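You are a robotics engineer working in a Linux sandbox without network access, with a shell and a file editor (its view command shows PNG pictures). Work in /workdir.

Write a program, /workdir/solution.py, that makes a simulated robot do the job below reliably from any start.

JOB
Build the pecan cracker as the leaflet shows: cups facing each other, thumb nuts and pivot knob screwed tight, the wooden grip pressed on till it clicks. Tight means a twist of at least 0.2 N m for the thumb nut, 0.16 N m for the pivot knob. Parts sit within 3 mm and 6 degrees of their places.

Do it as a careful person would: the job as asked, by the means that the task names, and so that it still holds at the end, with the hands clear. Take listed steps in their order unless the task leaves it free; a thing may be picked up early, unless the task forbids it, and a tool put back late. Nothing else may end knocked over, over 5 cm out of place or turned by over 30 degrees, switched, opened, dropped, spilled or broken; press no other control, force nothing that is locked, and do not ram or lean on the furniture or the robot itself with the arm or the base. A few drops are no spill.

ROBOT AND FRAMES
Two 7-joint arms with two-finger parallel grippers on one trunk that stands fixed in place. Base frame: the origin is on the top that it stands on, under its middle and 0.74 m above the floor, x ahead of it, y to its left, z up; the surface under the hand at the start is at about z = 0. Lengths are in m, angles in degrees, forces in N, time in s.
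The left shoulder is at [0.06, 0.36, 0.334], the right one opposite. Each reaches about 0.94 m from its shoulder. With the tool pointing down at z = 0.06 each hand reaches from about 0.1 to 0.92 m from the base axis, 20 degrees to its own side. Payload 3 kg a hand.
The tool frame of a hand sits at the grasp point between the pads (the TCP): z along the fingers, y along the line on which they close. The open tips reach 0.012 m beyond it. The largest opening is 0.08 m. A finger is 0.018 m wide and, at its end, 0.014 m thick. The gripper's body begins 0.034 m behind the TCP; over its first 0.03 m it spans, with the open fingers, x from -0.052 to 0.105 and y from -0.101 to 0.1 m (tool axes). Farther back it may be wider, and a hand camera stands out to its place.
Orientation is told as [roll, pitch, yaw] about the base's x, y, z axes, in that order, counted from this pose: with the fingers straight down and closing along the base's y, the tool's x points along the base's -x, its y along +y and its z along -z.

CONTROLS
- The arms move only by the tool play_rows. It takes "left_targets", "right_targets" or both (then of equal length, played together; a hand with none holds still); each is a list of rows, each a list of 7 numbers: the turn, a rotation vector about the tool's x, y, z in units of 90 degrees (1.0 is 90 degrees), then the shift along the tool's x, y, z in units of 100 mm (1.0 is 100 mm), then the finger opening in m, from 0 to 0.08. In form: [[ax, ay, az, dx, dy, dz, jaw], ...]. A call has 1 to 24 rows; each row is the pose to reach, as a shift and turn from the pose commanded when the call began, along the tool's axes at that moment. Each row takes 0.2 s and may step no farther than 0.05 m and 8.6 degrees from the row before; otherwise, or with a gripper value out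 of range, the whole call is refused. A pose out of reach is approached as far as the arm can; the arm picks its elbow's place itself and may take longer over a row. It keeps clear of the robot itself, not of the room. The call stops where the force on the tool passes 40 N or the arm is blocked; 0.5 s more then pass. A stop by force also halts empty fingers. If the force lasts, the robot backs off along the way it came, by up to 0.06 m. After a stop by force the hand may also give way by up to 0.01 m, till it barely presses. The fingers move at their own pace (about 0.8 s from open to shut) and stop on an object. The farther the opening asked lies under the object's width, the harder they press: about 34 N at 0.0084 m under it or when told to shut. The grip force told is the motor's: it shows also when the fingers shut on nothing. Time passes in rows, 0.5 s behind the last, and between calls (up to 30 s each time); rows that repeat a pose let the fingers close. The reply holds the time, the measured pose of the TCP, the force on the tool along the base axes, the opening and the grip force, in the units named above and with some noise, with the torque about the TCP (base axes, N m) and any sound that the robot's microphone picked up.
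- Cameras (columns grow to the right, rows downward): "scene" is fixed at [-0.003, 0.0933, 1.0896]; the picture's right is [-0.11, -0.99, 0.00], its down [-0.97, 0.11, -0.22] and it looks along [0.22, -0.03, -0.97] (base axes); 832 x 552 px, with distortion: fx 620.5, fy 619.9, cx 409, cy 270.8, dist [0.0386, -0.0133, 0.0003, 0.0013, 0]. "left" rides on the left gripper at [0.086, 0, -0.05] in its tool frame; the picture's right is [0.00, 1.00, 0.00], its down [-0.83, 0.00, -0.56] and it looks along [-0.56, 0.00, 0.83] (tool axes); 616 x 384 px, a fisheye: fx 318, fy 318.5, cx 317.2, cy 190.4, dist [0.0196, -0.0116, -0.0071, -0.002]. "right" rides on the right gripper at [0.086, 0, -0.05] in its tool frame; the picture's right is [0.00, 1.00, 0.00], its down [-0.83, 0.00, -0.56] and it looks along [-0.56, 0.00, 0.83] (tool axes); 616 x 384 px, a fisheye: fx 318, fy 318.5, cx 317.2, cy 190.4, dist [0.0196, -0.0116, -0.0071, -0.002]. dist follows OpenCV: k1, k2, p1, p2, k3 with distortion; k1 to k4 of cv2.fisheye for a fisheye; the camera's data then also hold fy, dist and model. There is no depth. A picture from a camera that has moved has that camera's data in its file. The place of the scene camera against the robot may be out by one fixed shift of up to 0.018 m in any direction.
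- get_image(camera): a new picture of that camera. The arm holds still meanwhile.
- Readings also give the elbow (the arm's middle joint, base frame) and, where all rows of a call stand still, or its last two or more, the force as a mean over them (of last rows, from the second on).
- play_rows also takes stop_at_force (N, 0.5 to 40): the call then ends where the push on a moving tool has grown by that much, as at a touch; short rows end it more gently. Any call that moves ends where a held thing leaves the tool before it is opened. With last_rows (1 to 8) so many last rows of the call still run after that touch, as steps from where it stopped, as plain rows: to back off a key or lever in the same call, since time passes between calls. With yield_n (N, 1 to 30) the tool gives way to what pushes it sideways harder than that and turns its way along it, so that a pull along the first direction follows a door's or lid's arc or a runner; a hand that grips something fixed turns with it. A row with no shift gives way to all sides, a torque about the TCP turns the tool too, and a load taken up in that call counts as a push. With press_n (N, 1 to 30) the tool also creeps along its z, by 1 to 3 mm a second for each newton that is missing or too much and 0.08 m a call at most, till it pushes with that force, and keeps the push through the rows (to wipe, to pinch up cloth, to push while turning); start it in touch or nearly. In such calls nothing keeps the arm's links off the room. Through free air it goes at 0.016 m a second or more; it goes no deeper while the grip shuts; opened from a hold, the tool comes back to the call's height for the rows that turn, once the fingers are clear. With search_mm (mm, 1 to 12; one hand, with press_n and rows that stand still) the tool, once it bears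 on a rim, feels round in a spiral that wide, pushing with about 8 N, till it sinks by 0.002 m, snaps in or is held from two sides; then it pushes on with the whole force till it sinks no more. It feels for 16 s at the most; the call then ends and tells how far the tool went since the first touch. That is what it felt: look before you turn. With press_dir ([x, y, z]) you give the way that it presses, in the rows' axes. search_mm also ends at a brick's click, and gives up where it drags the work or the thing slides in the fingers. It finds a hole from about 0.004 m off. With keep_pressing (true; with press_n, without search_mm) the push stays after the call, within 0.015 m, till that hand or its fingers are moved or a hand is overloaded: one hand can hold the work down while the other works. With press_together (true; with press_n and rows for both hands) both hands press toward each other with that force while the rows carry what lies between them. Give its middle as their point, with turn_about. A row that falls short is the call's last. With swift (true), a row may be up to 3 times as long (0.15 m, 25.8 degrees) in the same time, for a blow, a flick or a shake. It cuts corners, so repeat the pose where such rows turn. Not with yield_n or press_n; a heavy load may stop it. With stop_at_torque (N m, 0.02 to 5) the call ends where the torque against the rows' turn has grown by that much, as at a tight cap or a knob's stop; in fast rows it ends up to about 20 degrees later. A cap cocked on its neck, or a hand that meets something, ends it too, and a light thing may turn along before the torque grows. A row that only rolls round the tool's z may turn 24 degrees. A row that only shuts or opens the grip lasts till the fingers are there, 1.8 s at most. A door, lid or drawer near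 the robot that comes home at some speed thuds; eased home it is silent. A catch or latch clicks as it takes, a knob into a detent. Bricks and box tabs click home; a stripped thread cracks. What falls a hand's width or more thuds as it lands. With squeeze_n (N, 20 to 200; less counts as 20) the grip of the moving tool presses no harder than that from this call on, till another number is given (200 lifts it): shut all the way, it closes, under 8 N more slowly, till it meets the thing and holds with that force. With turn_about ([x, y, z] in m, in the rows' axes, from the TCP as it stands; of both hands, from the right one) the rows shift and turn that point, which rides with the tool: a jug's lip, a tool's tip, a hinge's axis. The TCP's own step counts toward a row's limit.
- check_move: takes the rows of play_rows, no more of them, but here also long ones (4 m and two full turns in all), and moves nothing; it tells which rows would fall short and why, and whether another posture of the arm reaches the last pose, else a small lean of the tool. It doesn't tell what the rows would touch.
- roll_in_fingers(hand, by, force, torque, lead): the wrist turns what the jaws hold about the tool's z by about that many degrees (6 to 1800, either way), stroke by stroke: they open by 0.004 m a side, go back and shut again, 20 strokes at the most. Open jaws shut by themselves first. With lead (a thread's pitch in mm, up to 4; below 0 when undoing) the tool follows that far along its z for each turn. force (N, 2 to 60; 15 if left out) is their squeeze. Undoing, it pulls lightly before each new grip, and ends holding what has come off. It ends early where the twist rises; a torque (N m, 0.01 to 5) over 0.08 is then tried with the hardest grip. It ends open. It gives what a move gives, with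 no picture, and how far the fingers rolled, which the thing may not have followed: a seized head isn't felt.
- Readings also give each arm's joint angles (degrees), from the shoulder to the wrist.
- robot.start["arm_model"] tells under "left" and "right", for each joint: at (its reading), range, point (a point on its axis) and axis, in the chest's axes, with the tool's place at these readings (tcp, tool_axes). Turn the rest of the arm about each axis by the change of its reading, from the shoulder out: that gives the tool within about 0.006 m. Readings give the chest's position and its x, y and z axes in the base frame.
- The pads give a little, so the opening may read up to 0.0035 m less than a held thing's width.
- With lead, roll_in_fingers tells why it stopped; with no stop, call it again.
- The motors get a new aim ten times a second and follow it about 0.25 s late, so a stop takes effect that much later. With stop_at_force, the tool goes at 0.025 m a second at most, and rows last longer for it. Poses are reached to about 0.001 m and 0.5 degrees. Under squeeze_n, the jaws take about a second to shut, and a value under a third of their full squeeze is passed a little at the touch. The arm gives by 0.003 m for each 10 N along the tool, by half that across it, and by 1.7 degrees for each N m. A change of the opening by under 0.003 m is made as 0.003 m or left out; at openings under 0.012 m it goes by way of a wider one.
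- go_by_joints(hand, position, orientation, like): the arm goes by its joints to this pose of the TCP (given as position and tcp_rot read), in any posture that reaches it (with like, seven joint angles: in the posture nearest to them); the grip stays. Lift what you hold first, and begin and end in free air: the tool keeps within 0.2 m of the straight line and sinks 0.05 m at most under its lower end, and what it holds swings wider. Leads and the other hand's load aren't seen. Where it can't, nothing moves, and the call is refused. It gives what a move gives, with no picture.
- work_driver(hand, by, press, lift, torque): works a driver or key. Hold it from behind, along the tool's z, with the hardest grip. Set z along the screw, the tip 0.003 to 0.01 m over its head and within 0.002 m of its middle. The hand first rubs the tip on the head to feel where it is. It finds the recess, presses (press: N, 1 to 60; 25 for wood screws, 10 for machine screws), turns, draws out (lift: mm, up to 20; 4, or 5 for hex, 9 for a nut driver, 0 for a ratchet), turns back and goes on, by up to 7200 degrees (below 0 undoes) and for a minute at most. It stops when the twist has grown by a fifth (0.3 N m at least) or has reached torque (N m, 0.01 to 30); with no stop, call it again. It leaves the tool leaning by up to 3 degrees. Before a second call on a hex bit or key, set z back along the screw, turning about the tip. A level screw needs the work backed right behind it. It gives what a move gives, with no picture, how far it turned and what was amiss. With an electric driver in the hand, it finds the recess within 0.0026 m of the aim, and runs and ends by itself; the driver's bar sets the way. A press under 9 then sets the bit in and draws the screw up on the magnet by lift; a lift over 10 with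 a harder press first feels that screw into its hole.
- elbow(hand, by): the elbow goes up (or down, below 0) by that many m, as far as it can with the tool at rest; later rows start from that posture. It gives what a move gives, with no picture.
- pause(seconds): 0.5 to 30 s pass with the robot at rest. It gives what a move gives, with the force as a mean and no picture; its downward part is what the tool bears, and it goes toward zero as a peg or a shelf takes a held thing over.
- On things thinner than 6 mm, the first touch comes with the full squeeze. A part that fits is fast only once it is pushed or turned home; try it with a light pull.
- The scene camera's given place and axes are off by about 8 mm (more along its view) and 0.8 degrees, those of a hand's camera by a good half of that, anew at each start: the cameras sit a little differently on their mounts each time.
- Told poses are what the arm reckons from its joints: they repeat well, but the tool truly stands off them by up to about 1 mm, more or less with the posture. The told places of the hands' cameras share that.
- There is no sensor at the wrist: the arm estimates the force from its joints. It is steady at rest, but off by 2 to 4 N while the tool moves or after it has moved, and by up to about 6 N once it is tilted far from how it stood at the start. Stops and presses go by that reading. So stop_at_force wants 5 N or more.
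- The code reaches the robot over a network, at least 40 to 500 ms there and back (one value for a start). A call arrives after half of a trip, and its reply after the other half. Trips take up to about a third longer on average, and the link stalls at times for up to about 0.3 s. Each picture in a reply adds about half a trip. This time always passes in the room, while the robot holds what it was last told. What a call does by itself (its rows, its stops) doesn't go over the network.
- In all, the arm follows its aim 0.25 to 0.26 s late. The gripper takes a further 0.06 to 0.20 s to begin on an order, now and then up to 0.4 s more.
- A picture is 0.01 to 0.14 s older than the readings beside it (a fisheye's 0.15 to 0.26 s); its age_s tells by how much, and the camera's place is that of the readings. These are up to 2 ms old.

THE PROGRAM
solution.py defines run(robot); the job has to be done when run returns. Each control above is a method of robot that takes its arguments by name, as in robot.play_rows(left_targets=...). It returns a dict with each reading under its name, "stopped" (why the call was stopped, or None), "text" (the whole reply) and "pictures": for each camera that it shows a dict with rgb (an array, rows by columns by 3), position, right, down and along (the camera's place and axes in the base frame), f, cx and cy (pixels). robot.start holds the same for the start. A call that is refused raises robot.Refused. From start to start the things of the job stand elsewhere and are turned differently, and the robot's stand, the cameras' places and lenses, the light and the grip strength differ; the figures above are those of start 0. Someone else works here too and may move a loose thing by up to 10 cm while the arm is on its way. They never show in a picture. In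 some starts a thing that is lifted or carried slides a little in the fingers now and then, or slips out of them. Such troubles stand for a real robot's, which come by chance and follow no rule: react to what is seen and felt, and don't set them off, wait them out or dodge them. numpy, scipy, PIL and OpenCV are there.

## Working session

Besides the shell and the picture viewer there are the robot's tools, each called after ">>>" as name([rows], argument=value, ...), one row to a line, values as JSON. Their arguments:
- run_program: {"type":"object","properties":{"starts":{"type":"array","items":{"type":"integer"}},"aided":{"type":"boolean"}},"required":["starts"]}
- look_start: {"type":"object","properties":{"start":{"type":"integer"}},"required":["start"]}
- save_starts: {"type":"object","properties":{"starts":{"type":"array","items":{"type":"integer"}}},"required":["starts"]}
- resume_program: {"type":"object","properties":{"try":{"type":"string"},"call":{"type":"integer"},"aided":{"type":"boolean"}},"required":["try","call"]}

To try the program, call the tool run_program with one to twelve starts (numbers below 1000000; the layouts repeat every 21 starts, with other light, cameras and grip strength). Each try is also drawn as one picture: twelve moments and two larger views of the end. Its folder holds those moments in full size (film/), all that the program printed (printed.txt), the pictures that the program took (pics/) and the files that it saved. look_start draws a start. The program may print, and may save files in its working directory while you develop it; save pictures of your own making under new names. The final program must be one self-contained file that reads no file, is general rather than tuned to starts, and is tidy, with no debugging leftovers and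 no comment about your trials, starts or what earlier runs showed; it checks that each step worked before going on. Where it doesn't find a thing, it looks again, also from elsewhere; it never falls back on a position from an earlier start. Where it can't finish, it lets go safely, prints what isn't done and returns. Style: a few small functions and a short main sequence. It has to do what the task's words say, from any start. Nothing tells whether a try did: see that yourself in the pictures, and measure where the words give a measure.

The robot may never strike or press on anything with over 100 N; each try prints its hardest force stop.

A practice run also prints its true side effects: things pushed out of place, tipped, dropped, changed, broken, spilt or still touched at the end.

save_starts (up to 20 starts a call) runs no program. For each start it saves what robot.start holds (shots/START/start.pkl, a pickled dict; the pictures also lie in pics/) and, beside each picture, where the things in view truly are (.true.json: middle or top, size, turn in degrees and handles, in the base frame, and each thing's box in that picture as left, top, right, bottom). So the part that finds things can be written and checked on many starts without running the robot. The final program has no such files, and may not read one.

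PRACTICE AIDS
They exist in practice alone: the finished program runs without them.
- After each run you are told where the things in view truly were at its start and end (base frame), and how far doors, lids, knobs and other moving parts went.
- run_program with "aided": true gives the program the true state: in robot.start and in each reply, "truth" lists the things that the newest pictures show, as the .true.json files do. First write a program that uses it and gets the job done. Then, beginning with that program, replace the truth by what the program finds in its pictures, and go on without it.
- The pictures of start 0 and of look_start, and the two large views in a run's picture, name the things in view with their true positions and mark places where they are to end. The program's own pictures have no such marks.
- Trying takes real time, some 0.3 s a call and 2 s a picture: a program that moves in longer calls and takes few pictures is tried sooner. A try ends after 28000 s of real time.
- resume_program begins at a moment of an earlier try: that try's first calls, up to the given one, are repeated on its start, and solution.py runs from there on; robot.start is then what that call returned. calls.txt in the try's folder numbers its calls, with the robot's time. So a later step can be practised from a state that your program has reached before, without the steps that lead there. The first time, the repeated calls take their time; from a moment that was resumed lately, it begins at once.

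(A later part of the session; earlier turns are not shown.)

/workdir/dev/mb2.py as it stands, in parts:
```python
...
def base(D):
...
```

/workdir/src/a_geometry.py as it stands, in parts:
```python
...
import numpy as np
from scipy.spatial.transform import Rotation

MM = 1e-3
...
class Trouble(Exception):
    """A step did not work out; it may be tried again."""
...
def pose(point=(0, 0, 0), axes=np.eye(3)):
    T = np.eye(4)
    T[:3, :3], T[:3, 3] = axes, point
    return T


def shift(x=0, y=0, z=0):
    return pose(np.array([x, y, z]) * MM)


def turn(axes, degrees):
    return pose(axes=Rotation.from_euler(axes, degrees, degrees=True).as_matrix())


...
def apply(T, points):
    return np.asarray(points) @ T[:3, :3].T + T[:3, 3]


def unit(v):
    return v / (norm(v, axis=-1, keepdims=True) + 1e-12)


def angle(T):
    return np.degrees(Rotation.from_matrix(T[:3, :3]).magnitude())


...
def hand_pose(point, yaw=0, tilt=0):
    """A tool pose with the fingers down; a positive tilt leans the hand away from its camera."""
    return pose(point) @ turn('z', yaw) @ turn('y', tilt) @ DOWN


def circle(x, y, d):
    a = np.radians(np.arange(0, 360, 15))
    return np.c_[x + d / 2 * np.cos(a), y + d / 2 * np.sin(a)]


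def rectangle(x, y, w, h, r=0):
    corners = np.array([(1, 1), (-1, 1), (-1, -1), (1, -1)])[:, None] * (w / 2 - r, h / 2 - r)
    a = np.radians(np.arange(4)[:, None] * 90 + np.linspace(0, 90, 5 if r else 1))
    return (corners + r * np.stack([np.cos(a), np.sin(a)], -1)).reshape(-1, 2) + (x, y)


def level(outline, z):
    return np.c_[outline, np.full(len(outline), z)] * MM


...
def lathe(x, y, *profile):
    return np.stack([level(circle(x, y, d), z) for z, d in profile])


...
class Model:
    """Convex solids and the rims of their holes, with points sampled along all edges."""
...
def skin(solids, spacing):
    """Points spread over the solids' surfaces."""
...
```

View /workdir/tmp/m1.jpg

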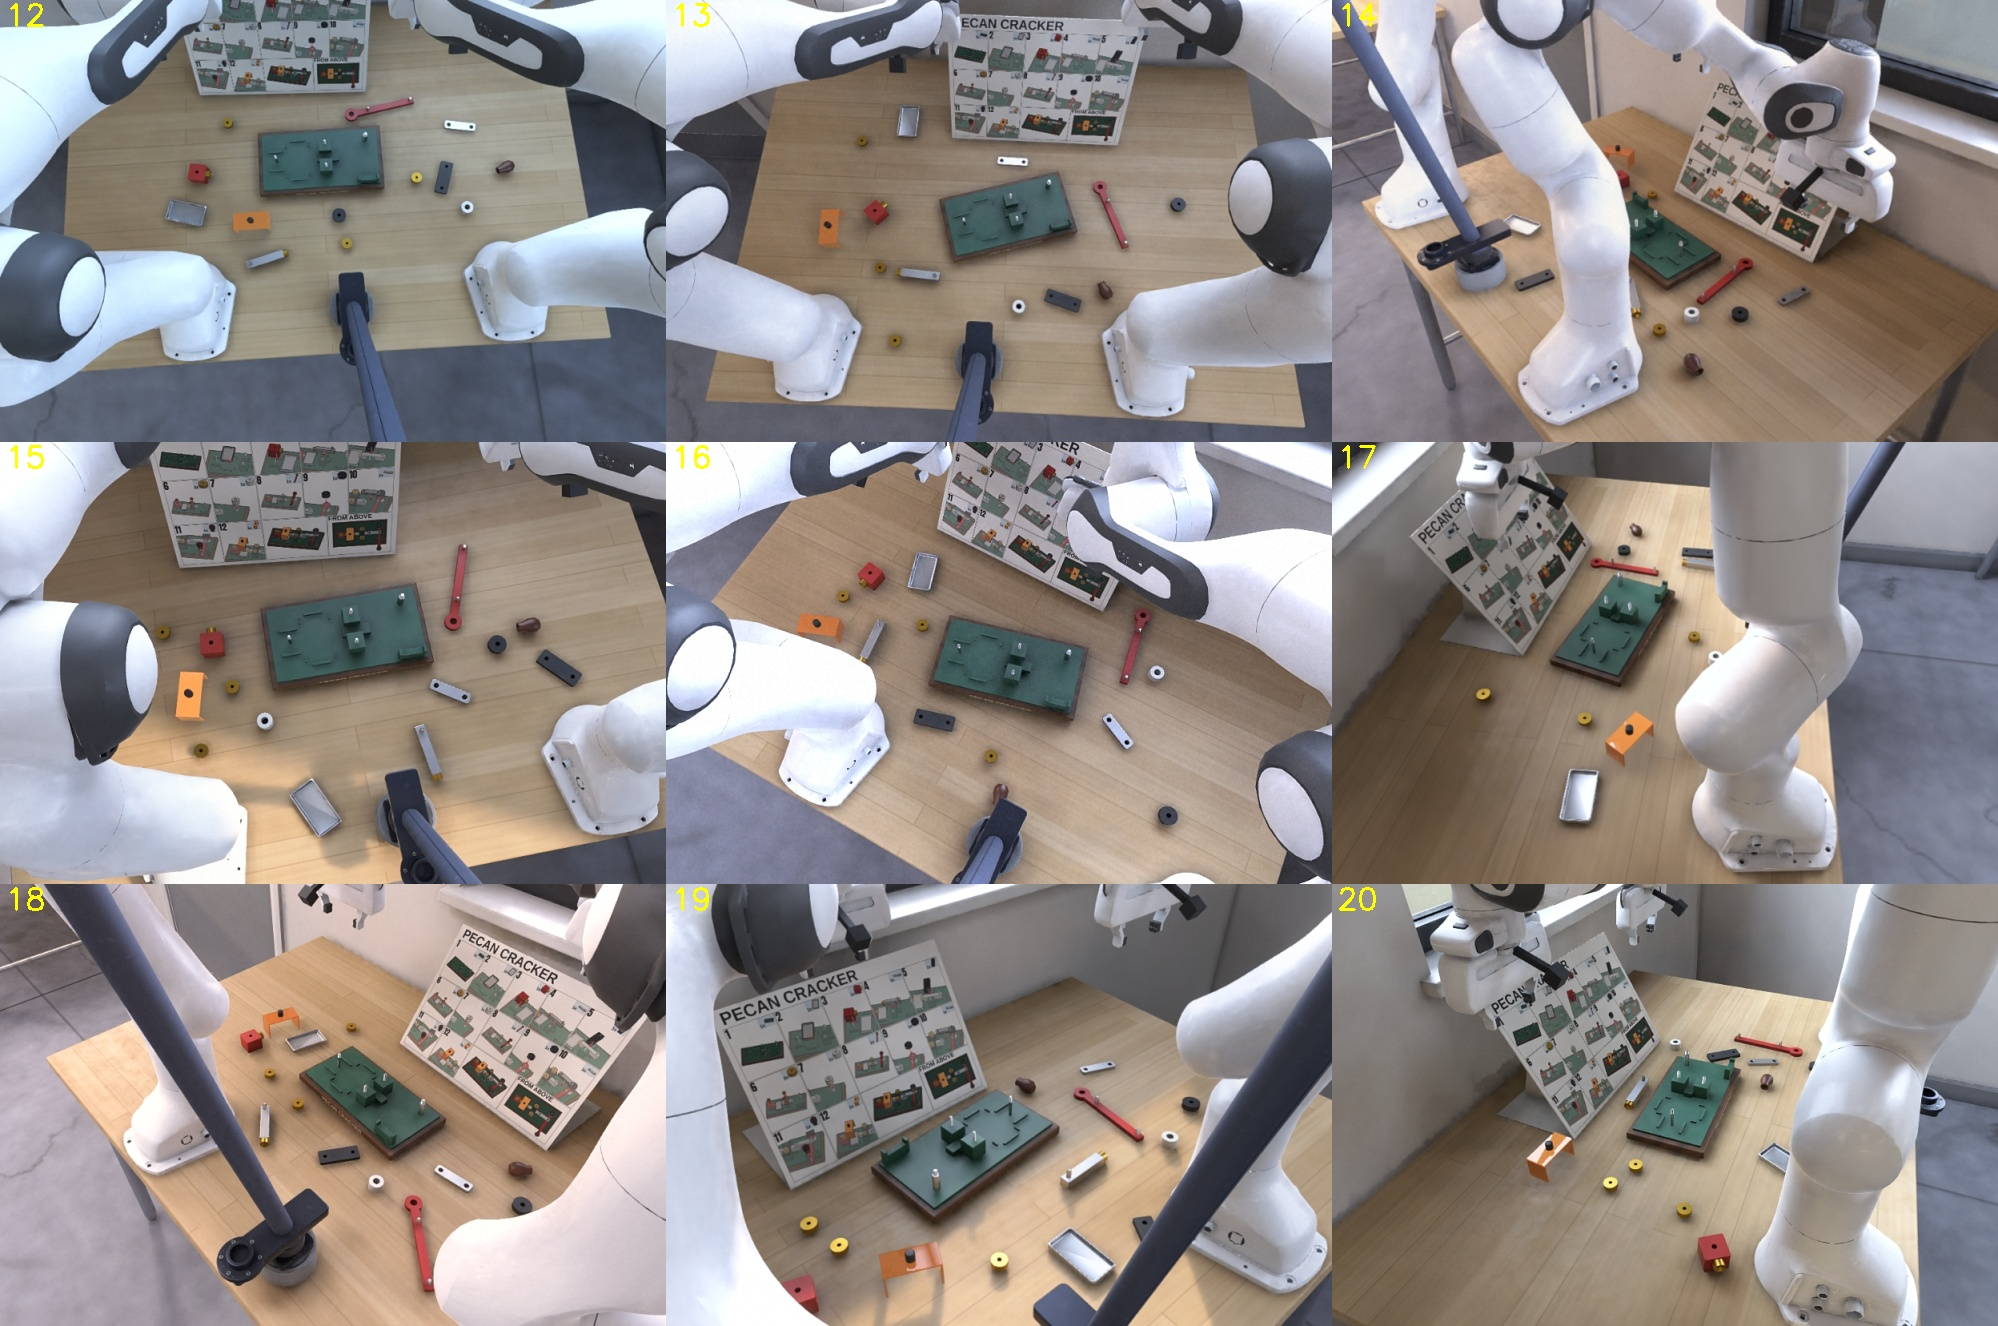

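```bash
cd /workdir && cat > src/b_parts.py <<'E'
# ---------------------------------------------------------------- the kit

UP = np.array([0, 0, 1.0])
ONE_WAY = [np.eye(4)]
TWO_WAYS = [turn('z', a) for a in (0, 180)]
ANY_WAY = [turn('z', a) for a in range(0, 360, 15)]


@dataclass(eq=False)
class Thing:
    name: str
    model: Model
    colour: str
    turns: list                     # the turns about its z that leave it alike
    seat: np.ndarray = None         # its place on the base
    entry: float = 0                # how far over its seat it meets its guide, mm
    pinch: tuple = None             # x, y, z of the finger tips when it is fitted, mm
    yaws: tuple = (0,)              # the hand's yaws that suit the pinch
    width: float = 0                # between the jaws, mm
    pitch: float = 0                # of its thread, mm
    torque: float = 0               # the twist that counts as tight, N m
    lying: np.ndarray = field(default_factory=lambda: np.eye(4))
    pose: np.ndarray = None
    fitted: bool = False


def holes(z, d, *places):
    return [(level(circle(x, y, d), z), UP) for x, y in places]


def ring(d, height, hole):
    return Model([rod(0, 0, d, 0, height)], holes(height, hole, (0, 0)))


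def cup(x0, x1, z):
    return apply(shift(z=z) @ turn('y', 90), rod(0, 0, 17.7, x0, x1))


def base_model():
    solids = [box(0, 0, 300, 160, 0, 19), box(0, 0, 279.6, 139.7, 19, 27), box(18.3, 0, 52.5, 19, 27, 38.6),
              pin(-104.1, 0, 6, 27, 68.5, 1.9, 4.1), rod(110, 42, 12, 27, 57), pin(110, 42, 7.6, 57, 66.8, 1.9, 6),
              box(110, -60, 38.8, 11.7, 27, 47)]
    for s in (-1, 1):
        solids += [box(12.9, s * 24.75, 29.6, 30.1, 27, 57.3), pin(12.9, s * 28, 6, 57.3, 76, 1.9, 4.1),
                   box(-106.2, s * 23.25, 35.2, 4.5, 27, 31.6), box(-54.1, s * 48.6, 35.4, 4.6, 27, 31.6),
                   box(-81.6, s * 37, 2.3, 11.4, 27, 31.6), box(-26.6, s * 37, 2.3, 11.4, 27, 31.6),
                   box(110 + s * 22.1, -60, 5.4, 11.7, 27, 54.8)]
    return Model(solids, spacing=3 * MM)


def leaflet_model():
    sheet = apply(shift(y=-96) @ turn('x', 55), box(0, 161, 420, 322, -2, 0))
    return Model([sheet], spacing=8 * MM)


def kit():
    """The parts in the leaflet's order."""
    pan = Model([np.stack([level(rectangle(0, 0, 47, 87, 5), 0), level(rectangle(0, 0, 50, 90, 5.5), 11)])],
                [(level(rectangle(0, 0, 46.8, 86.6, 4), 11), UP)])
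    anvil = Model([box(0, 0, 40, 40, 0, 32, 3.2), cup(20, 30, 20.6)], holes(32, 7.9, (0, 0)))
    ram = Model([box(0, 0, 89, 17.7, 0, 18), cup(-54.7, -44.5, 9), pin(34.8, 0, 8, 18, 34.2, 3.2, 3.9)])
    keeper = Model([box(0, 0, 30, 80, 0, 8, 3)], holes(8, 7.8, (0, -28), (0, 28)))
    lever = Model([rod(0, 0, 32, 0, 10), box(0, -86, 15.7, 148, 0, 10)]
                  + [pin(0, y, 8, 10, 26, 3.3, 3.8) for y in (-42, -150)], holes(10, 12.8, (0, 0)))
    link = Model([box(0, 0, 75, 20, 0, 8, 5)], holes(8, 9.5, (-27.5, 0), (27.5, 0)))
    grip = Model([lathe(0, 0, (0, 17.9), (6, 17.7), (15, 23.8), (23.6, 28), (33, 25.7), (39, 17.2))],
                 [(level(circle(0, 0, 9), 0), -UP)])
    guard = Model([box(0, 0, 41, 81, 40.5, 42.5), rod(0, 0, 13.7, 42.5, 56.7)]
                  + [box(0, y, 41, 2, 0, 40.5) for y in (-39.5, 39.5)])
    nuts = [Thing('thumb nut', ring(25.6, 14, 6.4), 'brass', ANY_WAY, seat, entry, (0, 0, 3), (0,), 26, 1, 0.2)
            for seat, entry in ((shift(-104.1, 0, 59), 9.5), (shift(12.9, 28, 65.3), 10.7),
                                (shift(12.9, -28, 65.3), 10.7))]
    return [
        Thing('shell pan', pan, 'steel', TWO_WAYS, shift(-54.1, 0, 27), 5, (0, 18, 6), (90, -90), 50),
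        Thing('anvil', anvil, 'red', ONE_WAY, shift(-104.1, 0, 27), 41.5, (0, 0, 14), (0, 180), 40),
        Thing('ram', ram, 'steel', ONE_WAY, shift(20.2, 0, 38.6), 19, (20, 0, 4), (0, 180), 18),
        Thing('keeper plate', keeper, 'black', TWO_WAYS, shift(12.9, 0, 57.3), 19, (0, 0, 2), (90,), 30),
        *nuts,
        Thing('spacer', ring(28, 20, 12.9), 'white', ANY_WAY, shift(110, 42, 27), 40, (0, 0, 9), (0,), 28),
        Thing('lever', lever, 'red', ONE_WAY, shift(110, 42, 47), 20, (0, -66, 2), (90, -90), 16),
        Thing('pivot knob', ring(33.6, 15, 8.5), 'black', ANY_WAY, shift(110, 42, 57), 9.8, (0, 0, 3), (0,), 34,
              1.25, 0.16),
        Thing('toggle link', link, 'steel', TWO_WAYS, shift(82.5, 0, 57), 16, (0, 0, 2), (0,), 20),
        Thing('grip', grip, 'brown', ANY_WAY, shift(110, -108, 57), 16, (0, 0, 24), (0,), 28,
              lying=shift(z=14) @ turn('y', 90) @ shift(z=-20)),
        Thing('shell guard', guard, 'orange', TWO_WAYS, shift(-54.1, 0, 28.5), 10, (0, 0, 45), (0, 45, 90, 135), 14)]
E
cat > src/d_arms.py <<'E'
# ---------------------------------------------------------------- the arms

def hand_boxes(opening):
    """The middles and half sizes of the boxes that make up a hand, in its own frame."""
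    w = opening / 2
    spans = [(-20, 20, -103, 103, -60, -34), (-28, 28, -103, 103, -107, -55), (-54, -28, -17, 17, -81, -42),
             (72, 113, -16, 16, -84, -47), (25, 85, -16, 16, -100, -68), (-48, 48, -92, 92, -145, -105)]
    for s in (-1, 1):
        spans += [(-9, 9, s * w, s * (w + 14), -6, 12), (-10, 10, s * w, s * (w + 20), -13, -6),
                  (-10.5, 10.5, s * w, s * (w + 26), -34, -13)]
    spans = np.reshape(spans, (-1, 3, 2)) * MM
    return spans.mean(2), abs(spans[..., 1] - spans[..., 0]) / 2


def gap_to_boxes(tools, boxes, balls):
    """For each tool pose, how far the boxes stay from the balls (x, y, z, radius)."""
    gaps = np.full(len(tools), 0.1)
    for i, tool in enumerate(tools):
        local = (balls[:, :3] - tool[:3, 3]) @ tool[:3, :3]
        near = norm(local - (0, 0, -0.06), axis=1) - balls[:, 3] < 0.2
        if near.any():
            outside = np.maximum(abs(local[near, None] - boxes[0]) - boxes[1], 0)
            gaps[i] = (norm(outside, axis=2).min(1) - balls[near, 3]).min()
    return gaps


def lowest(tools, boxes):
    rise = tools[:, 2, :3]
    return tools[:, 2, 3] + (rise @ boxes[0].T - abs(rise) @ boxes[1].T).min(1)


def as_balls(points, radius=0):
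    return np.c_[points, np.full(len(points), radius)]


def stand():
    """Balls that cover the arms' feet and the pole between them."""
    solids = [lathe(0, 0, (0, 100), (50, 100), (90, 80)), box(-25, 0, 190, 50, 88, 112)]
    for y in (-360, 360):
        solids += [box(19, y, 226, 190, 0, 18, 45), rod(60, y, 116, 100, 400),
                   np.stack([level(rectangle(19, y, 216, 170, 60), 18), level(rectangle(35, y, 166, 116, 55), 140)])]
    pole = as_balls(np.linspace((-0.01, 0, 0.11), (-0.17, 0, 0.9), 50), 0.02)
    return np.vstack([as_balls(skin(solids, 10 * MM), 2 * MM), pole])


class Arm:
    """One arm with its gripper and camera."""

    def __init__(self, robot, side):
        self.robot, self.side, self.sign = robot, side, 1 if side == 'left' else -1
        model, chest = robot.start['arm_model'][side], np.array(robot.start['chest position'])
        self.zero, self.limits = np.array(model['at']), np.array(model['range']).T
        self.pivots, self.axes = model['point'] + chest, unit(np.array(model['axis']))
        self.home = pose(model['tcp'] + chest, Rotation.from_matrix(np.array(model['tool_axes']).T).as_matrix())
        self.shape = self.link_balls()
        self.mount, self.opening, self.load, self.held = np.eye(4), 80, None, None
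        self.read(robot.start)

    def link_balls(self):
        """Balls along the links: the joint that carries each, its place and its radius."""
        shoulder, _, upper, elbow, wrist, _, flange = self.pivots
        axes, hub = self.axes, flange + 0.107 * -self.home[:3, 2]
        chains = [(1, shoulder - 0.07 * axes[1], shoulder + 0.07 * axes[1], 0.062), (2, shoulder, upper, 0.065),
                  (3, elbow - 0.06 * axes[3], elbow + 0.06 * axes[3], 0.062), (4, elbow, wrist, 0.07),
                  (4, wrist - 0.075 * axes[5], wrist + 0.075 * axes[5], 0.057),
                  (5, hub + 0.04 * self.home[:3, 2], hub - 0.04 * self.home[:3, 2], 0.052)]
        return np.array([(joint, *point, radius) for joint, a, b, radius in chains
                         for point in np.linspace(a, b, 2 + int(norm(b - a) / 0.045))])

    def frames(self, q):
        """How each link has moved since the start, for each row of joint angles."""
        T = np.tile(np.eye(4), (len(q), 7, 1, 1))
        turns = np.radians(q - self.zero)[..., None] * self.axes
        T[..., :3, :3] = Rotation.from_rotvec(turns.reshape(-1, 3)).as_matrix().reshape(-1, 7, 3, 3)
        T[..., :3, 3] = self.pivots - (T[..., :3, :3] @ self.pivots[..., None])[..., 0]
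        for joint in range(1, 7):
            T[:, joint] = T[:, joint - 1] @ T[:, joint]
        return T

    def tools(self, q):
        return self.frames(q)[:, 6] @ self.home

    def balls(self, q):
        T = self.frames(q)[:, self.shape[:, 0].astype(int)]
        middles = (T[..., :3, :3] @ self.shape[:, 1:4, None])[..., 0] + T[..., :3, 3]
        return np.concatenate([middles, 0 * middles[..., :1] + self.shape[:, 4:]], -1)

    def solve(self, goals, q):
        """Joint angles near q for each goal, and whether they reach it well within the joints' ranges."""
        low, high = self.limits + ((5,), (-5,))
        for step in range(25):
            T = self.frames(q)
            tools = T[:, 6] @ self.home
            twist = Rotation.from_matrix(goals[:, :3, :3] @ tools[:, :3, :3].transpose(0, 2, 1)).as_rotvec()
            error = np.c_[goals[:, :3, 3] - tools[:, :3, 3], 0.3 * twist]
            axes = (T[..., :3, :3] @ self.axes[..., None])[..., 0]
            pivots = (T[..., :3, :3] @ self.pivots[..., None])[..., 0] + T[..., :3, 3]
            J = np.concatenate([np.cross(axes, tools[:, None, :3, 3] - pivots), 0.3 * axes], 2)
            J[:, :6] *= np.where((q[:, :6] <= low[:6]) | (q[:, :6] >= high[:6]), 0.1, 1)[..., None]
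            change = J @ np.linalg.solve(J.transpose(0, 2, 1) @ J + 1e-4 * np.eye(6), error[..., None])
            change = np.degrees(change[..., 0])
            if step == 0:
                change = np.outer(np.degrees((twist * axes[:, 6]).sum(1)), np.arange(7) == 6)
            q = q + change * np.minimum(1, (25 if step else 180) / (abs(change).max(1, keepdims=True) + 1e-9))
            q[:, :6] = np.clip(q[:, :6], low[:6], high[:6])
        q[:, 6] = (q[:, 6] - self.limits[0, 6]) % 360 + self.limits[0, 6]
        return q, (norm(error, axis=1) < 0.5 * MM) & (q[:, 6] > low[6]) & (q[:, 6] < high[6])

    def seeds(self, goal):
        x, y, _ = goal[:3, 3] - 0.2 * goal[:3, 2] - self.pivots[0]
        bearing = np.degrees(np.arctan2(y, x)) * self.axes[0, 2]
        return [(bearing - swing, 25, swing, 120, roll, 60, -45)
                for swing, roll in ((0, 0), (40, 0), (-40, 0), (80, 0), (-80, 0), (0, 90), (0, -90))]

    def strain(self, q):
        """Grows as a posture gets awkward or nears the end of a joint's range."""
        room = np.minimum(q - self.limits[0], self.limits[1] - q)
        return (np.exp(-(room - 5) / 8).sum(-1) + (q[..., 2] / 120) ** 2 + (q[..., 4] / 120) ** 2
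                + np.exp(-(q[..., 3] - 35) / 10))

    def read(self, reply):
        get = lambda name: np.array(reply[f'{self.side}_{name}'])
        self.tool = pose(get('position')) @ turn('xyz', get('tcp_rot')) @ DOWN
        self.q, self.width, self.force = get('joint angles'), get('width') / MM, get('contact_force')
        return reply

    def call(self, control, **arguments):
        try:
            return self.read(getattr(self.robot, control)(**arguments))
        except self.robot.Refused as refusal:
            raise Trouble(f'{control} was refused: {refusal}') from None

    def rows(self, goal, step):
        """Rows along the straight way to the goal, at most step mm apart."""
        way = inv(self.tool) @ goal
        twist = Rotation.from_matrix(way[:3, :3]).as_rotvec(degrees=True)
        count = np.clip(np.ceil(max(norm(way[:3, 3]) / MM / step, norm(twist) / 7)), 1, 24)
        return [[*(t * twist / 90).tolist(), *(t * way[:3, 3] * 10).tolist(), self.opening * MM]
                for t in np.arange(1, count + 1) / count]

    def play(self, rows, **options):
        return self.call('play_rows', **{f'{self.side}_targets': rows}, **options)

    def slide(self, goal, step=20, **options):
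        """Goes straight to the goal, and returns whether nothing stopped it."""
        return not self.play(self.rows(goal, step), **options)['stopped']

    def move(self, goal, within=2, **options):
        """Goes straight to the goal, and corrects until it is within so many mm."""
        for _ in range(4):
            if not self.slide(goal, **options):
                raise Trouble('the hand met something')
            miss = norm(self.tool[:3, 3] - goal[:3, 3]) / MM
            if miss < within:
                return
        if miss > 2:
            raise Trouble('the hand does not reach there')

    def jaws(self, opening):
        self.opening = float(np.clip(opening, 0, 80))
        self.play(self.rows(self.tool, 1))

    def swing(self, q):
        goal = self.tools(q[None])[0]
        orientation = Rotation.from_matrix((goal @ DOWN)[:3, :3]).as_euler('xyz', degrees=True)
        reply = self.call('go_by_joints', hand=self.side, position=goal[:3, 3].tolist(),
                          orientation=orientation.tolist(), like=q.tolist())
        if reply['stopped']:
            raise Trouble('the arm was stopped: ' + reply['stopped'])

    def boxes(self):
        """The hand with its load."""
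        middles, halves = hand_boxes(self.width)
        if self.load:
            corners = apply(self.held, self.load.model.points)
            low, high = corners.min(0), corners.max(0)
            middles, halves = np.vstack([middles, (low + high) / 2]), np.vstack([halves, (high - low) / 2])
        return middles, halves

    def look(self):
        return View(self.robot.get_image(camera=self.side)['pictures'][self.side], self)
E
cat > src/c_vision.py <<'E'
# ---------------------------------------------------------------- seeing

class View:
    """A picture from a hand camera."""

    def __init__(self, picture, arm):
        self.lens, self.arm, self.tool = picture, arm, arm.tool
        axes = np.c_[picture['right'], picture['down'], picture['along']]
        self.told = pose(picture['position'], Rotation.from_matrix(axes).as_matrix())
        self.image = cv2.GaussianBlur(picture['rgb'].astype(np.float32), (0, 0), 0.6)
E
cat > dev/build.py <<'E'
import sys,glob,os
src='\n\n'.join(open(f).read() for f in sorted(glob.glob('/workdir/src/*.py')))
open('/workdir/dev/core.py','w').write(src)
extra=''.join('\n\n'+open(f).read() for f in sys.argv[1:] if f!='final')
if sys.argv[1:]: open('/workdir/solution.py','w').write(src+extra)
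print(len(src.splitlines()),'lines')
E
cat > dev/x1.py <<'E'
import pickle,time
def goto(a,T):
    S=np.array(a.seeds(T),float); q,ok=a.solve(np.tile(T,(len(S),1,1)),S)
    c=a.strain(q)+100*~ok; i=c.argmin()
    if not ok[i]: print('no ik',T[:3,3]); return False
    t0=a.robot.last['time_s']; q0=a.q
    try: a.swing(q[i])
    except Trouble as e: print('TROUBLE',e); return False
    print('goto',T[:3,3].round(3),'q',q[i].round(1),'got',a.q,'miss',((a.tool-T)[:3,3]*1e3).round(1),round(angle(inv(T)@a.tool),2),'dt',round(a.robot.last['time_s']-t0,1),'dq',abs(q0-a.q).max().round())
    return True
class Spy:
    def __init__(s,r): s.r=r; s.start=r.start; s.Refused=r.Refused; s.last=r.start; s.show=True
    def __getattr__(s,n):
        def f(**k):
            t=time.time(); r=getattr(s.r,n)(**k)
            if 'time_s' in r: s.last=r
            if s.show and n!='get_image':
                print('  >',n,round(time.time()-t,1),'s',[l for l in r['text'].splitlines() if not l.startswith(('left_','right_','chest','left joints','right joints'))][:8])
            return r
        return f
def run(robot):
    np.set_printoptions(suppress=True,linewidth=200)
    robot=Spy(robot); A=[Arm(robot,s) for s in ('left','right')]
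    truth={t['name']:t for t in robot.start['truth']}
    for a in A: a.move(shift(-40,0,70)@a.tool)
    for a in A: goto(a,hand_pose((.42,.5*a.sign,.42),0,0))
    a=A[1]
    goto(a,hand_pose((.44,-.15,.36),0,34))
    goto(a,hand_pose((.25,-.12,.21),30,34))
    goto(a,hand_pose((.16,-.12,.21),60,34))
    goto(a,hand_pose((.25,-.5,.21),0,34))
    goto(a,hand_pose((.36,.05,.15),-60,0))
    goto(a,hand_pose((.36,.05,.15),180,0))
    t=truth['pivot knob']; T=hand_pose((*t['centre'][:2],0.015),90)
    goto(a,shift(z=80)@T); a.jaws(56); print(a.width)
    for z in (30,0):
        for k in range(3):
            a.slide(shift(z=z)@T); print('miss',((a.tool-shift(z=z)@T)[:3,3]*1e3).round(2),a.force,a.q)
    a.jaws(0); print(a.width,robot.last['right_finger_force'],a.force)
    a.move(shift(z=100)@T); print(a.width)
    print(robot.check_move(right_targets=a.rows(shift(z=-40)@a.tool,20)))
    goto(a,shift(60,-120,100)@T); print(a.width); a.look()
    a.move(shift(60,-120,8)@T)
    a.slide(shift(60,-120,-8)@T,step=1.5,stop_at_force=6); print(a.tool[:3,3],a.force)
    a.jaws(50); print(a.tool[:3,3],a.force)
    a.move(shift(z=60)@a.tool); print(a.tool[:3,3],a.force); a.look()
E
python3 dev/build.py dev/x1.py
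```

```text
452 lines
```

>>> run_program(starts=[0], aided=true)

```text
start 0: the program ran to its end; ended at 49 s after 27 calls; force stops 0; side effects: none; picture: runs/009_start0/film.png
truly, at the start (base frame, m): cracker base middle [0.355, 0.05, 0.038], turned -90.0 degrees; shell pan middle [0.456, 0.353, 0.006], turned -99.0 degrees; anvil block middle [0.239, 0.307, 0.016], turned -154.0 degrees; ram bar middle [0.147, 0.066, 0.017], turned 159.0 degrees; keeper plate middle [0.117, 0.19, 0.004], turned 15.0 degrees; pivot spacer middle [0.235, -0.095, 0.01], turned -140.0 degrees; cracker lever middle [0.312, -0.176, 0.013], turned -76.0 degrees; toggle link middle [0.514, -0.288, 0.004], turned 125.0 degrees; shell guard middle [0.293, 0.393, 0.029], turned -109.0 degrees; thumb nut middle [0.488, 0.179, 0.007], turned 45.0 degrees; thumb nut middle [0.464, 0.11, 0.007], turned 91.0 degrees; thumb nut middle [0.411, 0.277, 0.007], turned -102.0 degrees; pivot knob middle [0.174, -0.038, 0.008], turned 146.0 degrees; lever grip middle [0.026, -0.18, 0.014], turned -23.0 degrees; leaflet middle [0.631, 0.02, 0.133], turned -90.0 degrees
truly, at the end (base frame, m): cracker base middle [0.355, 0.05, 0.038], turned -90.0 degrees; shell pan middle [0.456, 0.353, 0.006], turned -99.0 degrees; anvil block middle [0.239, 0.307, 0.016], turned -154.0 degrees; ram bar middle [0.147, 0.066, 0.017], turned 159.0 degrees; keeper plate middle [0.117, 0.19, 0.004], turned 15.0 degrees; pivot spacer middle [0.235, -0.095, 0.01], turned -140.0 degrees; cracker lever middle [0.312, -0.176, 0.013], turned -76.0 degrees; shell guard middle [0.293, 0.393, 0.029], turned -109.0 degrees; thumb nut middle [0.488, 0.179, 0.007], turned 45.0 degrees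; thumb nut middle [0.464, 0.11, 0.007], turned 91.0 degrees; thumb nut middle [0.411, 0.277, 0.007], turned -102.0 degrees; pivot knob middle [0.236, -0.157, 0.008], turned 146.0 degrees; lever grip middle [0.026, -0.18, 0.014], turned -23.0 degrees; leaflet middle [0.631, 0.02, 0.133], turned -90.0 degrees
reach': '', 'truth': [{'name': 'cracker base', 'centre': [0.355, 0.05, 0.038], 'size': [0.3, 0.16, 0.076], 'yaw': -90.0, 'tilt': 0, 'foot_top_z': [0.0, 0.076]}, {'name': 'shell pan', 'centre': [0.456, 0.353, 0.006], 'size': [0.05, 0.09, 0.011], 'yaw': -99.0, 'tilt': 0, 'foot_top_z': [0.0, 0.011]}, {'name': 'anvil block', 'centre': [0.239, 0.307, 0.016], 'size': [0.05, 0.04, 0.032], 'yaw': -154.0, 'tilt': 0, 'foot_top_z': [0.0, 0.032]}, {'name': 'ram bar', 'centre': [0.147, 0.066, 0.017], 'size': [0.099, 0.018, 0.034], 'yaw': 159.0, 'tilt': 0, 'foot_top_z': [0.0, 0.034]}, {'name': 'keeper plate', 'centre': [0.117, 0.19, 0.004], 'size': [0.03, 0.08, 0.008], 'yaw': 15.0, 'tilt': 0, 'foot_top_z': [0.0, 0.008]}, {'name': 'pivot spacer', 'centre': [0.235, -0.095, 0.01], 'size': [0.028, 0.028, 0.02], 'yaw': -140.0, 'tilt': 0, 'foot_top_z': [0.0, 0.02]}, {'name': 'cracker lever', 'centre': [0.312, -0.176, 0.013], 'size': [0.032, 0.176, 0.026], 'yaw': -76.0, 'tilt': 0, 'foot_top_z': [0.0, 0.026]}, {'name': 'toggle link', 'centre': [0.514, -0.288, 0.004], 'size': [0.075, 0.02, 0.008], 'yaw': 125.0, 'tilt': 0, 'foot_top_z': [0.0, 0.008]}, {'name': 'shell guard', 'centre': [0.293, 0.393, 0.029], 'size': [0.041, 0.081, 0.057], 'yaw': -109.0, 'tilt': 0, 'foot_top_z': [0.0, 0.057]}, {'name': 'thumb nut', 'centre': [0.488, 0.179, 0.007], 'size': [0.026, 0.026, 0.014], 'yaw': 45.0, 'tilt': 0, 'foot_top_z': [0.0, 0.014]}, {'name': 'thumb nut', 'centre': [0.464, 0.11, 0.007], 'size': [0.026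, 0.026, 0.014], 'yaw': 91.0, 'tilt': 0, 'foot_top_z': [0.0, 0.014]}, {'name': 'thumb nut', 'centre': [0.411, 0.277, 0.007], 'size': [0.026, 0.026, 0.014], 'yaw': -102.0, 'tilt': 0, 'foot_top_z': [0.0, 0.014]}, {'name': 'pivot knob', 'centre': [0.174, -0.038, 0.107], 'size': [0.034, 0.034, 0.015], 'yaw': 145.0, 'tilt': 0, 'foot_top_z': [0.099, 0.115]}, {'name': 'lever grip', 'centre': [0.026, -0.18, 0.014], 'size': [0.028, 0.028, 0.039], 'yaw': -23.0, 'tilt': 90, 'foot_top_z': [0.0, 0.028]}], 'pictures': {}}
no ik [ 0.234 -0.158  0.115]
33.099999999999994
  > play_rows 2.7 s ['time_s: 42.8']
  > play_rows 2.2 s ['time_s: 45.0', "stopped in row 8 (right hand): the force on the tool changed by as much as was asked; the commanded pose now lies on the row's line, as far along as the tool got"]
[ 0.235  -0.1572  0.0159] [-2.5  0.5  1.3]
  > play_rows 1.1 s ['time_s: 46.0']
[ 0.2349 -0.1572  0.0158] [-1.8  1.2  1.9]
  > play_rows 1.5 s ['time_s: 48.5']
[ 0.2347 -0.1585  0.0757] [-1.4 -0.9  0.4]
```

```bash
cd /workdir && cut -c1-330 runs/009_start0/printed.txt | head -70
```

```text
  > play_rows 1.0 s ['time_s: 1.6']
  > play_rows 1.0 s ['time_s: 3.2']
  > go_by_joints 1.0 s ['time_s: 4.8']
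goto [0.42 0.5  0.42] q [-21.3 -31.3   0.  136.4   0.   75.  -21.3] got [-21.5 -31.4   0.2 136.4   0.1  75.  -21.3] miss [-0.2 -0.1  0.1] 0.1 dt 1.6 dq 24.0
  > go_by_joints 1.6 s ['time_s: 7.4']
goto [ 0.42 -0.5   0.42] q [-21.2 -31.4   0.  136.4   0.   75.  -21.2] got [-21.7 -31.3   0.4 136.3   0.1  75.1 -21.4] miss [0.4 0.  0.1] 0.17 dt 2.6 dq 41.0
  > go_by_joints 1.9 s ['time_s: 10.2']
goto [ 0.44 -0.15  0.36] q [ 20.1  -0.9   2.6 113.8  12.6  98.8  21. ] got [ 16.6  -1.    5.9 113.9  12.6  98.8  20.9] miss [ 0.1 -0.9  0.3] 0.1 dt 2.8 dq 42.0
  > go_by_joints 1.5 s ['time_s: 12.7']
goto [ 0.25 -0.12  0.21] q [ 44.  -10.4   2.3 148.3   9.6  75.2  10.8] got [ 40.6 -10.5   5.8 148.3  10.1  75.3  10.6] miss [-0.1  0.5  0.4] 0.26 dt 2.5 dq 34.0
  > go_by_joints 1.3 s ['time_s: 14.0']
goto [ 0.16 -0.12  0.21] q [ 64.6 -17.5   0.7 155.4   3.2  76.    3.5] got [ 62.6 -17.7   2.8 155.5   3.6  76.1   2.7] miss [-0.2 -0.3  0. ] 0.35 dt 1.3 dq 22.0
  > go_by_joints 1.8 s ['time_s: 17.2']
goto [ 0.25 -0.5   0.21] q [-22.5 -25.   -3.2 162.3 -15.6  74.7 -16.6] got [-21.9 -24.9  -3.8 162.2 -15.8  74.9 -16.3] miss [0.3 0.2 0.2] 0.1 dt 3.2 dq 84.0
  > go_by_joints 2.6 s ['time_s: 21.7']
goto [0.36 0.05 0.15] q [110.8  18.9 -55.6 134.7  26.2  37.2  95.3] got [108.7  17.9 -53.5 134.8  24.3  37.   96.6] miss [ 0.   0.1 -0.1] 0.14 dt 4.5 dq 131.0
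  > go_by_joints 4.0 s ['time_s: 27.7']
goto [0.36 0.05 0.15] q [  53.6   10.3    0.2  135.8   -0.1   33.8 -126.2] got [  55.3   10.3   -1.5  135.8    0.2   33.8 -126.5] miss [ 0.5 -0.2  0. ] 0.24 dt 6.0 dq 223.0
  > go_by_joints 2.4 s ['time_s: 31.0']
goto [ 0.174 -0.038  0.095] q [ 70.5  -1.3  -0.  166.4   0.   14.9 -19.5] got [ 67.3  -1.4   3.1 166.6  -0.5  14.7 -19.1] miss [ 0.1 -0.3  0.3] 0.33 dt 3.3 dq 107.0
  > play_rows 0.6 s ['time_s: 32.0']
56.0
  > play_rows 0.8 s ['time_s: 33.2']
miss [ 0.4  0.5 -0.4] [-2.2  1.   1. ] [ 67.2  11.2   2.4 164.3  -2.4   4.6 -18.1]
  > play_rows 0.9 s ['time_s: 34.0']
miss [-0.2  0.2  0.3] [-2.8  1.9  0.4] [ 69.4  10.9   0.3 164.5  -3.5   4.5 -16.4]
  > play_rows 0.5 s ['time_s: 34.8']
miss [-0.4 -0.2  0.3] [-2.6  1.5  1.5] [ 67.2  10.9   2.5 164.5  -2.3   4.6 -18.1]
  > play_rows 0.6 s ['time_s: 35.8']
miss [ 0.7 -0.2 -0.4] [-3.7 -0.4  0.3] [ 70.4  18.6  -0.9 162.5  -4.1  -1.1 -16.4]
  > play_rows 0.5 s ['time_s: 36.6']
miss [-0.5 -0.1 -0.5] [-2.9 -0.4  0.9] [ 70.6  18.6  -0.9 162.6  -4.1  -1.2 -16.3]
  > play_rows 0.5 s ['time_s: 37.4']
miss [-0.4 -0.2  0.4] [-3.6  1.5  0.5] [ 68.6  18.3   0.7 162.6  -4.1  -0.9 -16.7]
  > play_rows 1.0 s ['time_s: 38.6']
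33.099999999999994 33.9 [-3.5  1.5  0.5]
  > play_rows 1.9 s ['time_s: 40.2']
33.099999999999994
  > check_move 0.1 s ['every row is in reach']
{'stopped': None, 'text': 'every row is in reach', 'every row is in reach': '', 'truth': [{'name': 'cracker base', 'centre': [0.355, 0.05, 0.038], 'size': [0.3, 0.16, 0.076], 'yaw': -90.0, 'tilt': 0, 'foot_top_z': [0.0, 0.076]}, {'name': 'shell pan', 'centre': [0.456, 0.353, 0.006], 'size': [0.05, 0.09, 0.011], 'yaw': -99.0, 'ti
no ik [ 0.234 -0.158  0.115]
33.099999999999994
  > play_rows 2.7 s ['time_s: 42.8']
  > play_rows 2.2 s ['time_s: 45.0', "stopped in row 8 (right hand): the force on the tool changed by as much as was asked; the commanded pose now lies on the row's line, as far along as the tool got"]
[ 0.235  -0.1572  0.0159] [-2.5  0.5  1.3]
  > play_rows 1.1 s ['time_s: 46.0']
[ 0.2349 -0.1572  0.0158] [-1.8  1.2  1.9]
  > play_rows 1.5 s ['time_s: 48.5']
[ 0.2347 -0.1585  0.0757] [-1.4 -0.9  0.4]
```

```bash
cd /workdir && df -h . | tail -1 && cat > src/e_room.py <<'E'
# ---------------------------------------------------------------- getting about

@dataclass
class Way:
    """A tool pose, and the posture from which the arm goes straight down to it."""
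    cost: float
    arm: Arm
    goal: np.ndarray
    q: np.ndarray


class Room:
    """The robot and what it knows of the things round it."""

    def __init__(self, robot):
        self.arms, self.stand, self.parts = [Arm(robot, side) for side in ('left', 'right')], stand(), kit()
        self.base = Thing('base', base_model(), 'green', ONE_WAY)
        self.leaflet = Thing('leaflet', leaflet_model(), 'white', ONE_WAY)
        self.skins = {thing: skin(thing.model.solids, (16 if thing is self.leaflet else 6) * MM)
                      for thing in (self.base, self.leaflet, *self.parts)}

    def other(self, arm):
        return self.arms[arm is self.arms[0]]

    def seat(self, part):
        return self.base.pose @ part.seat

    def obstacles(self, arm, skip=None, parked=False):
        """Balls for everything that this arm has to keep off; the other arm as it stands, or parked."""
        other = self.other(arm)
        q = (other.rest if parked else other.q)[None]
        hand = as_balls(apply(other.tools(q)[0], np.outer(np.linspace(0, -0.1, 3), UP)), 0.11)
        things = [as_balls(apply(thing.pose, points), 6 * MM * (thing is self.leaflet))
                  for thing, points in self.skins.items()
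                  if thing.pose is not None and thing not in (skip, arm.load, other.load)]
        return np.vstack([self.stand, other.balls(q)[0], hand, *things])

    def ways(self, arm, goals, rise, boxes, obstacles, margin=1.5):
        """The ways to come down on any of the goals from rise mm above, the best first."""
        goals = np.array(goals)
        gaps = np.where(lowest(goals, boxes) > 0.5 * MM, 0.1, 0)
        for height in np.linspace(0, rise, 1 + rise // 25):
            free = gaps > margin * MM
            gaps[free] = np.minimum(gaps[free], gap_to_boxes(shift(z=height) @ goals[free], boxes, obstacles))
        free = np.flatnonzero(gaps > margin * MM)
        if not len(free):
            return []
        seeds = np.array([arm.seeds(goals[i]) for i in free], float)
        which = np.repeat(free, seeds.shape[1])
        low, reached = arm.solve(goals[which], seeds.reshape(-1, 7))
        high, reached_high = arm.solve(shift(z=rise) @ goals[which], low)
        cost = np.maximum(arm.strain(low), arm.strain(high)) + 3 * np.exp(-(gaps[which] / MM - margin) / 3)
        ways = {}
        for i in sorted(np.flatnonzero(reached & reached_high), key=cost.__getitem__):
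            if which[i] not in ways and arm.link_gaps(np.array([low[i], high[i]]), obstacles).min() > 0:
                ways[which[i]] = Way(cost[i], arm, goals[which[i]], high[i])
        return list(ways.values())

    def is_clear(self, arm, a, b, obstacles):
        """Whether the arm can swing from posture a to b without coming near anything."""
        q = np.linspace(a, b, 3 + int(abs(b - a).max() / 4))
        tools, boxes = arm.tools(q), arm.boxes()
        points = tools[:, :3, 3]
        straight = np.linspace(points[0], points[-1], 30)
        if cdist(points, straight).min(1).max() > 0.17 or points[:, 2].min() < points[[0, -1], 2].min() - 0.04:
            return False
        gaps = np.min([gap_to_boxes(tools, boxes, obstacles), arm.link_gaps(q, obstacles) + 0.01,
                       lowest(tools, boxes)], 0)
        return gaps.min() >= min(0.02, 0.8 * gaps[0], 0.8 * gaps[-1])

    def routes(self, arm, q):
        """Lists of postures that lead to q: the direct one, then higher and wider ones."""
        ends = np.array([arm.q, q])
        yield [q]
        for height in (0.2, 0.33):
            tools = arm.tools(ends)
            tools[:, 2, 3] = np.maximum(tools[:, 2, 3], height)
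            raised, reached = arm.solve(tools, ends)
            first, last = np.where(reached[:, None], raised, ends)
            yield from ([first, q], [last, q], [first, last, q])
            for share in (0.5, 0, 1):
                hub = np.r_[(first[0] + first[2] + last[0] + last[2]) / 2, -10, 0, 135, 0, 55,
                            first[6] + share * (last[6] - first[6])]
                yield from ([hub, q], [first, hub, q], [hub, last, q], [first, hub, last, q])

    def travel(self, arm, q):
        obstacles = self.obstacles(arm)
        for route in self.routes(arm, q):
            if all(self.is_clear(arm, a, b, obstacles) for a, b in zip([arm.q] + route, route)):
                for posture in route:
                    if abs(posture - arm.q).max() > 0.5:
                        arm.swing(posture)
                return
        raise Trouble('there is no free way for the arm')

    def park(self, arm):
        if abs(arm.q - arm.rest).max() > 10:
            self.travel(arm, arm.rest)

    def go(self, ways):
        """Takes the first of the ways that is open, and returns it."""
        trouble = Trouble('the place is out of reach')
        for way in ways[:4]:
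            self.park(self.other(way.arm))
            try:
                self.travel(way.arm, way.q)
                return way
            except Trouble as error:
                trouble = error
        raise trouble

    def look_from(self, arm, goals):
        """A picture from one of the goals, in a list that is empty if none can be reached."""
        try:
            self.go(self.ways(arm, goals, 0, arm.boxes(), self.obstacles(arm, parked=True), margin=15))
        except Trouble:
            return []
        return [arm.look()]
E
python3 - <<'E'
import re
p='/workdir/src/d_arms.py'; s=open(p).read()
s=s.replace("""        self.mount, self.opening, self.load, self.held = np.eye(4), 80, None, None
""","""        self.mount, self.opening, self.load, self.held = np.eye(4), 80, None, None
        rest = hand_pose((0.42, 0.5 * self.sign, 0.42))
        self.rest = self.solve(rest[None], np.array(self.seeds(rest)[:1], float))[0][0]
""")
s=s.replace("""    def solve(self, goals, q):""","""    def link_gaps(self, q, obstacles):
        \"\"\"For each posture, how far the links from the elbow on stay from the obstacles and the table.\"\"\"
        tall = obstacles[obstacles[:, 2] > 0.04]
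        return np.array([min(((cdist(b[:, :3], tall[:, :3]) - tall[:, 3]).min(1) - b[:, 3]).min(),
                             (b[:, 2] - b[:, 3]).min() - 0.04) for b in self.balls(q)[:, self.shape[:, 0] > 2]])

    def solve(self, goals, q):""")
open(p,'w').write(s)
p='/workdir/src/a_geometry.py'; s=open(p).read()
s=s.replace("from scipy.spatial.transform","from scipy.spatial.distance import cdist\nfrom scipy.spatial.transform")
open(p,'w').write(s)
E
cat > dev/spy.py <<'E'
import pickle,time,sys
class Spy:
    def __init__(s,r): s.r=r; s.start=r.start; s.Refused=r.Refused; s.last=r.start; s.n=0; s.log=[]; s.show=False
    def __getattr__(s,n):
        def f(**k):
            s.n+=1
            try: r=getattr(s.r,n)(**k)
            except s.Refused as e: print('  REFUSED',s.n,n,str(e)[:200]); raise
            if 'time_s' in r: s.last=r
            if n!='get_image':
                L=[l for l in r['text'].splitlines() if not l.startswith(('left_','right_','chest','left joints','right joints','time_s','truth','every row'))]
                if L: print('  >',s.n,n,' | '.join(L)[:400])
            return r
        return f
def pack(v,**k):
    L=dict(v.lens); L['png']=cv2.imencode('.png',L.pop('rgb'))[1]
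    return dict(lens=L,side=v.arm.side,tool=v.tool,q=v.arm.q,width=v.arm.width,**k)
E
cat > dev/x2.py <<'E'
def run(robot):
    np.set_printoptions(suppress=True,linewidth=200)
    robot=Spy(robot); room=Room(robot); out=[]
    truth={t['name']:t for t in robot.start['truth']}
    for a in room.arms: a.move(shift(-40,0,70)@a.tool)
    for a in room.arms[::-1]: room.park(a)
    def shot(a,goals,name):
        t=time.process_time(); V=room.look_from(a,goals)
        print(a.side,name,len(V),goals[0][:3,3].round(3),a.q,round(time.process_time()-t,2))
        for v in V:
            out.append(pack(v,name=name)); truth.update({t['name']:t for t in robot.last.get('truth',[])})
    a=room.arms[0]
    for y in (.15,-.1): shot(a,[hand_pose((.44,y,.36),0,34)],'over')
    for th,n in ((room.base,'cracker base'),(room.leaflet,'leaflet')):
        t=truth[n]; th.pose=pose((*t['centre'][:2],0))@turn('z',t['yaw'])
    for a in room.arms:
        s=a.sign; c=room.base.pose[:3,3]+(0,0,.13)
        d=c-a.pivots[0]; az=np.degrees(np.arctan2(d[1],d[0]))
        for k in (-90,0,90,180):
            shot(a,[hand_pose(c+(dx,0,dz),az-s*k) for dx,dz in ((0,0),(-.03,.03))],'cal')
        for x,y,yaw,tilt in ((.46,.14,0,34),(.25,.14,-20,34),(.14,.13,-55,45),(.29,.38,0,42),(.22,.56,40,40),(.48,.45,0,34)):
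            shot(a,[hand_pose((x,s*y,.22),s*yaw,tilt)],'survey')
    room.park(a)
    pickle.dump(out,open('views.pkl','wb'))
E
python3 dev/build.py dev/spy.py dev/x2.py
```

```text
/dev/vda        252G  1.7G   80G   3% /
581 lines
```

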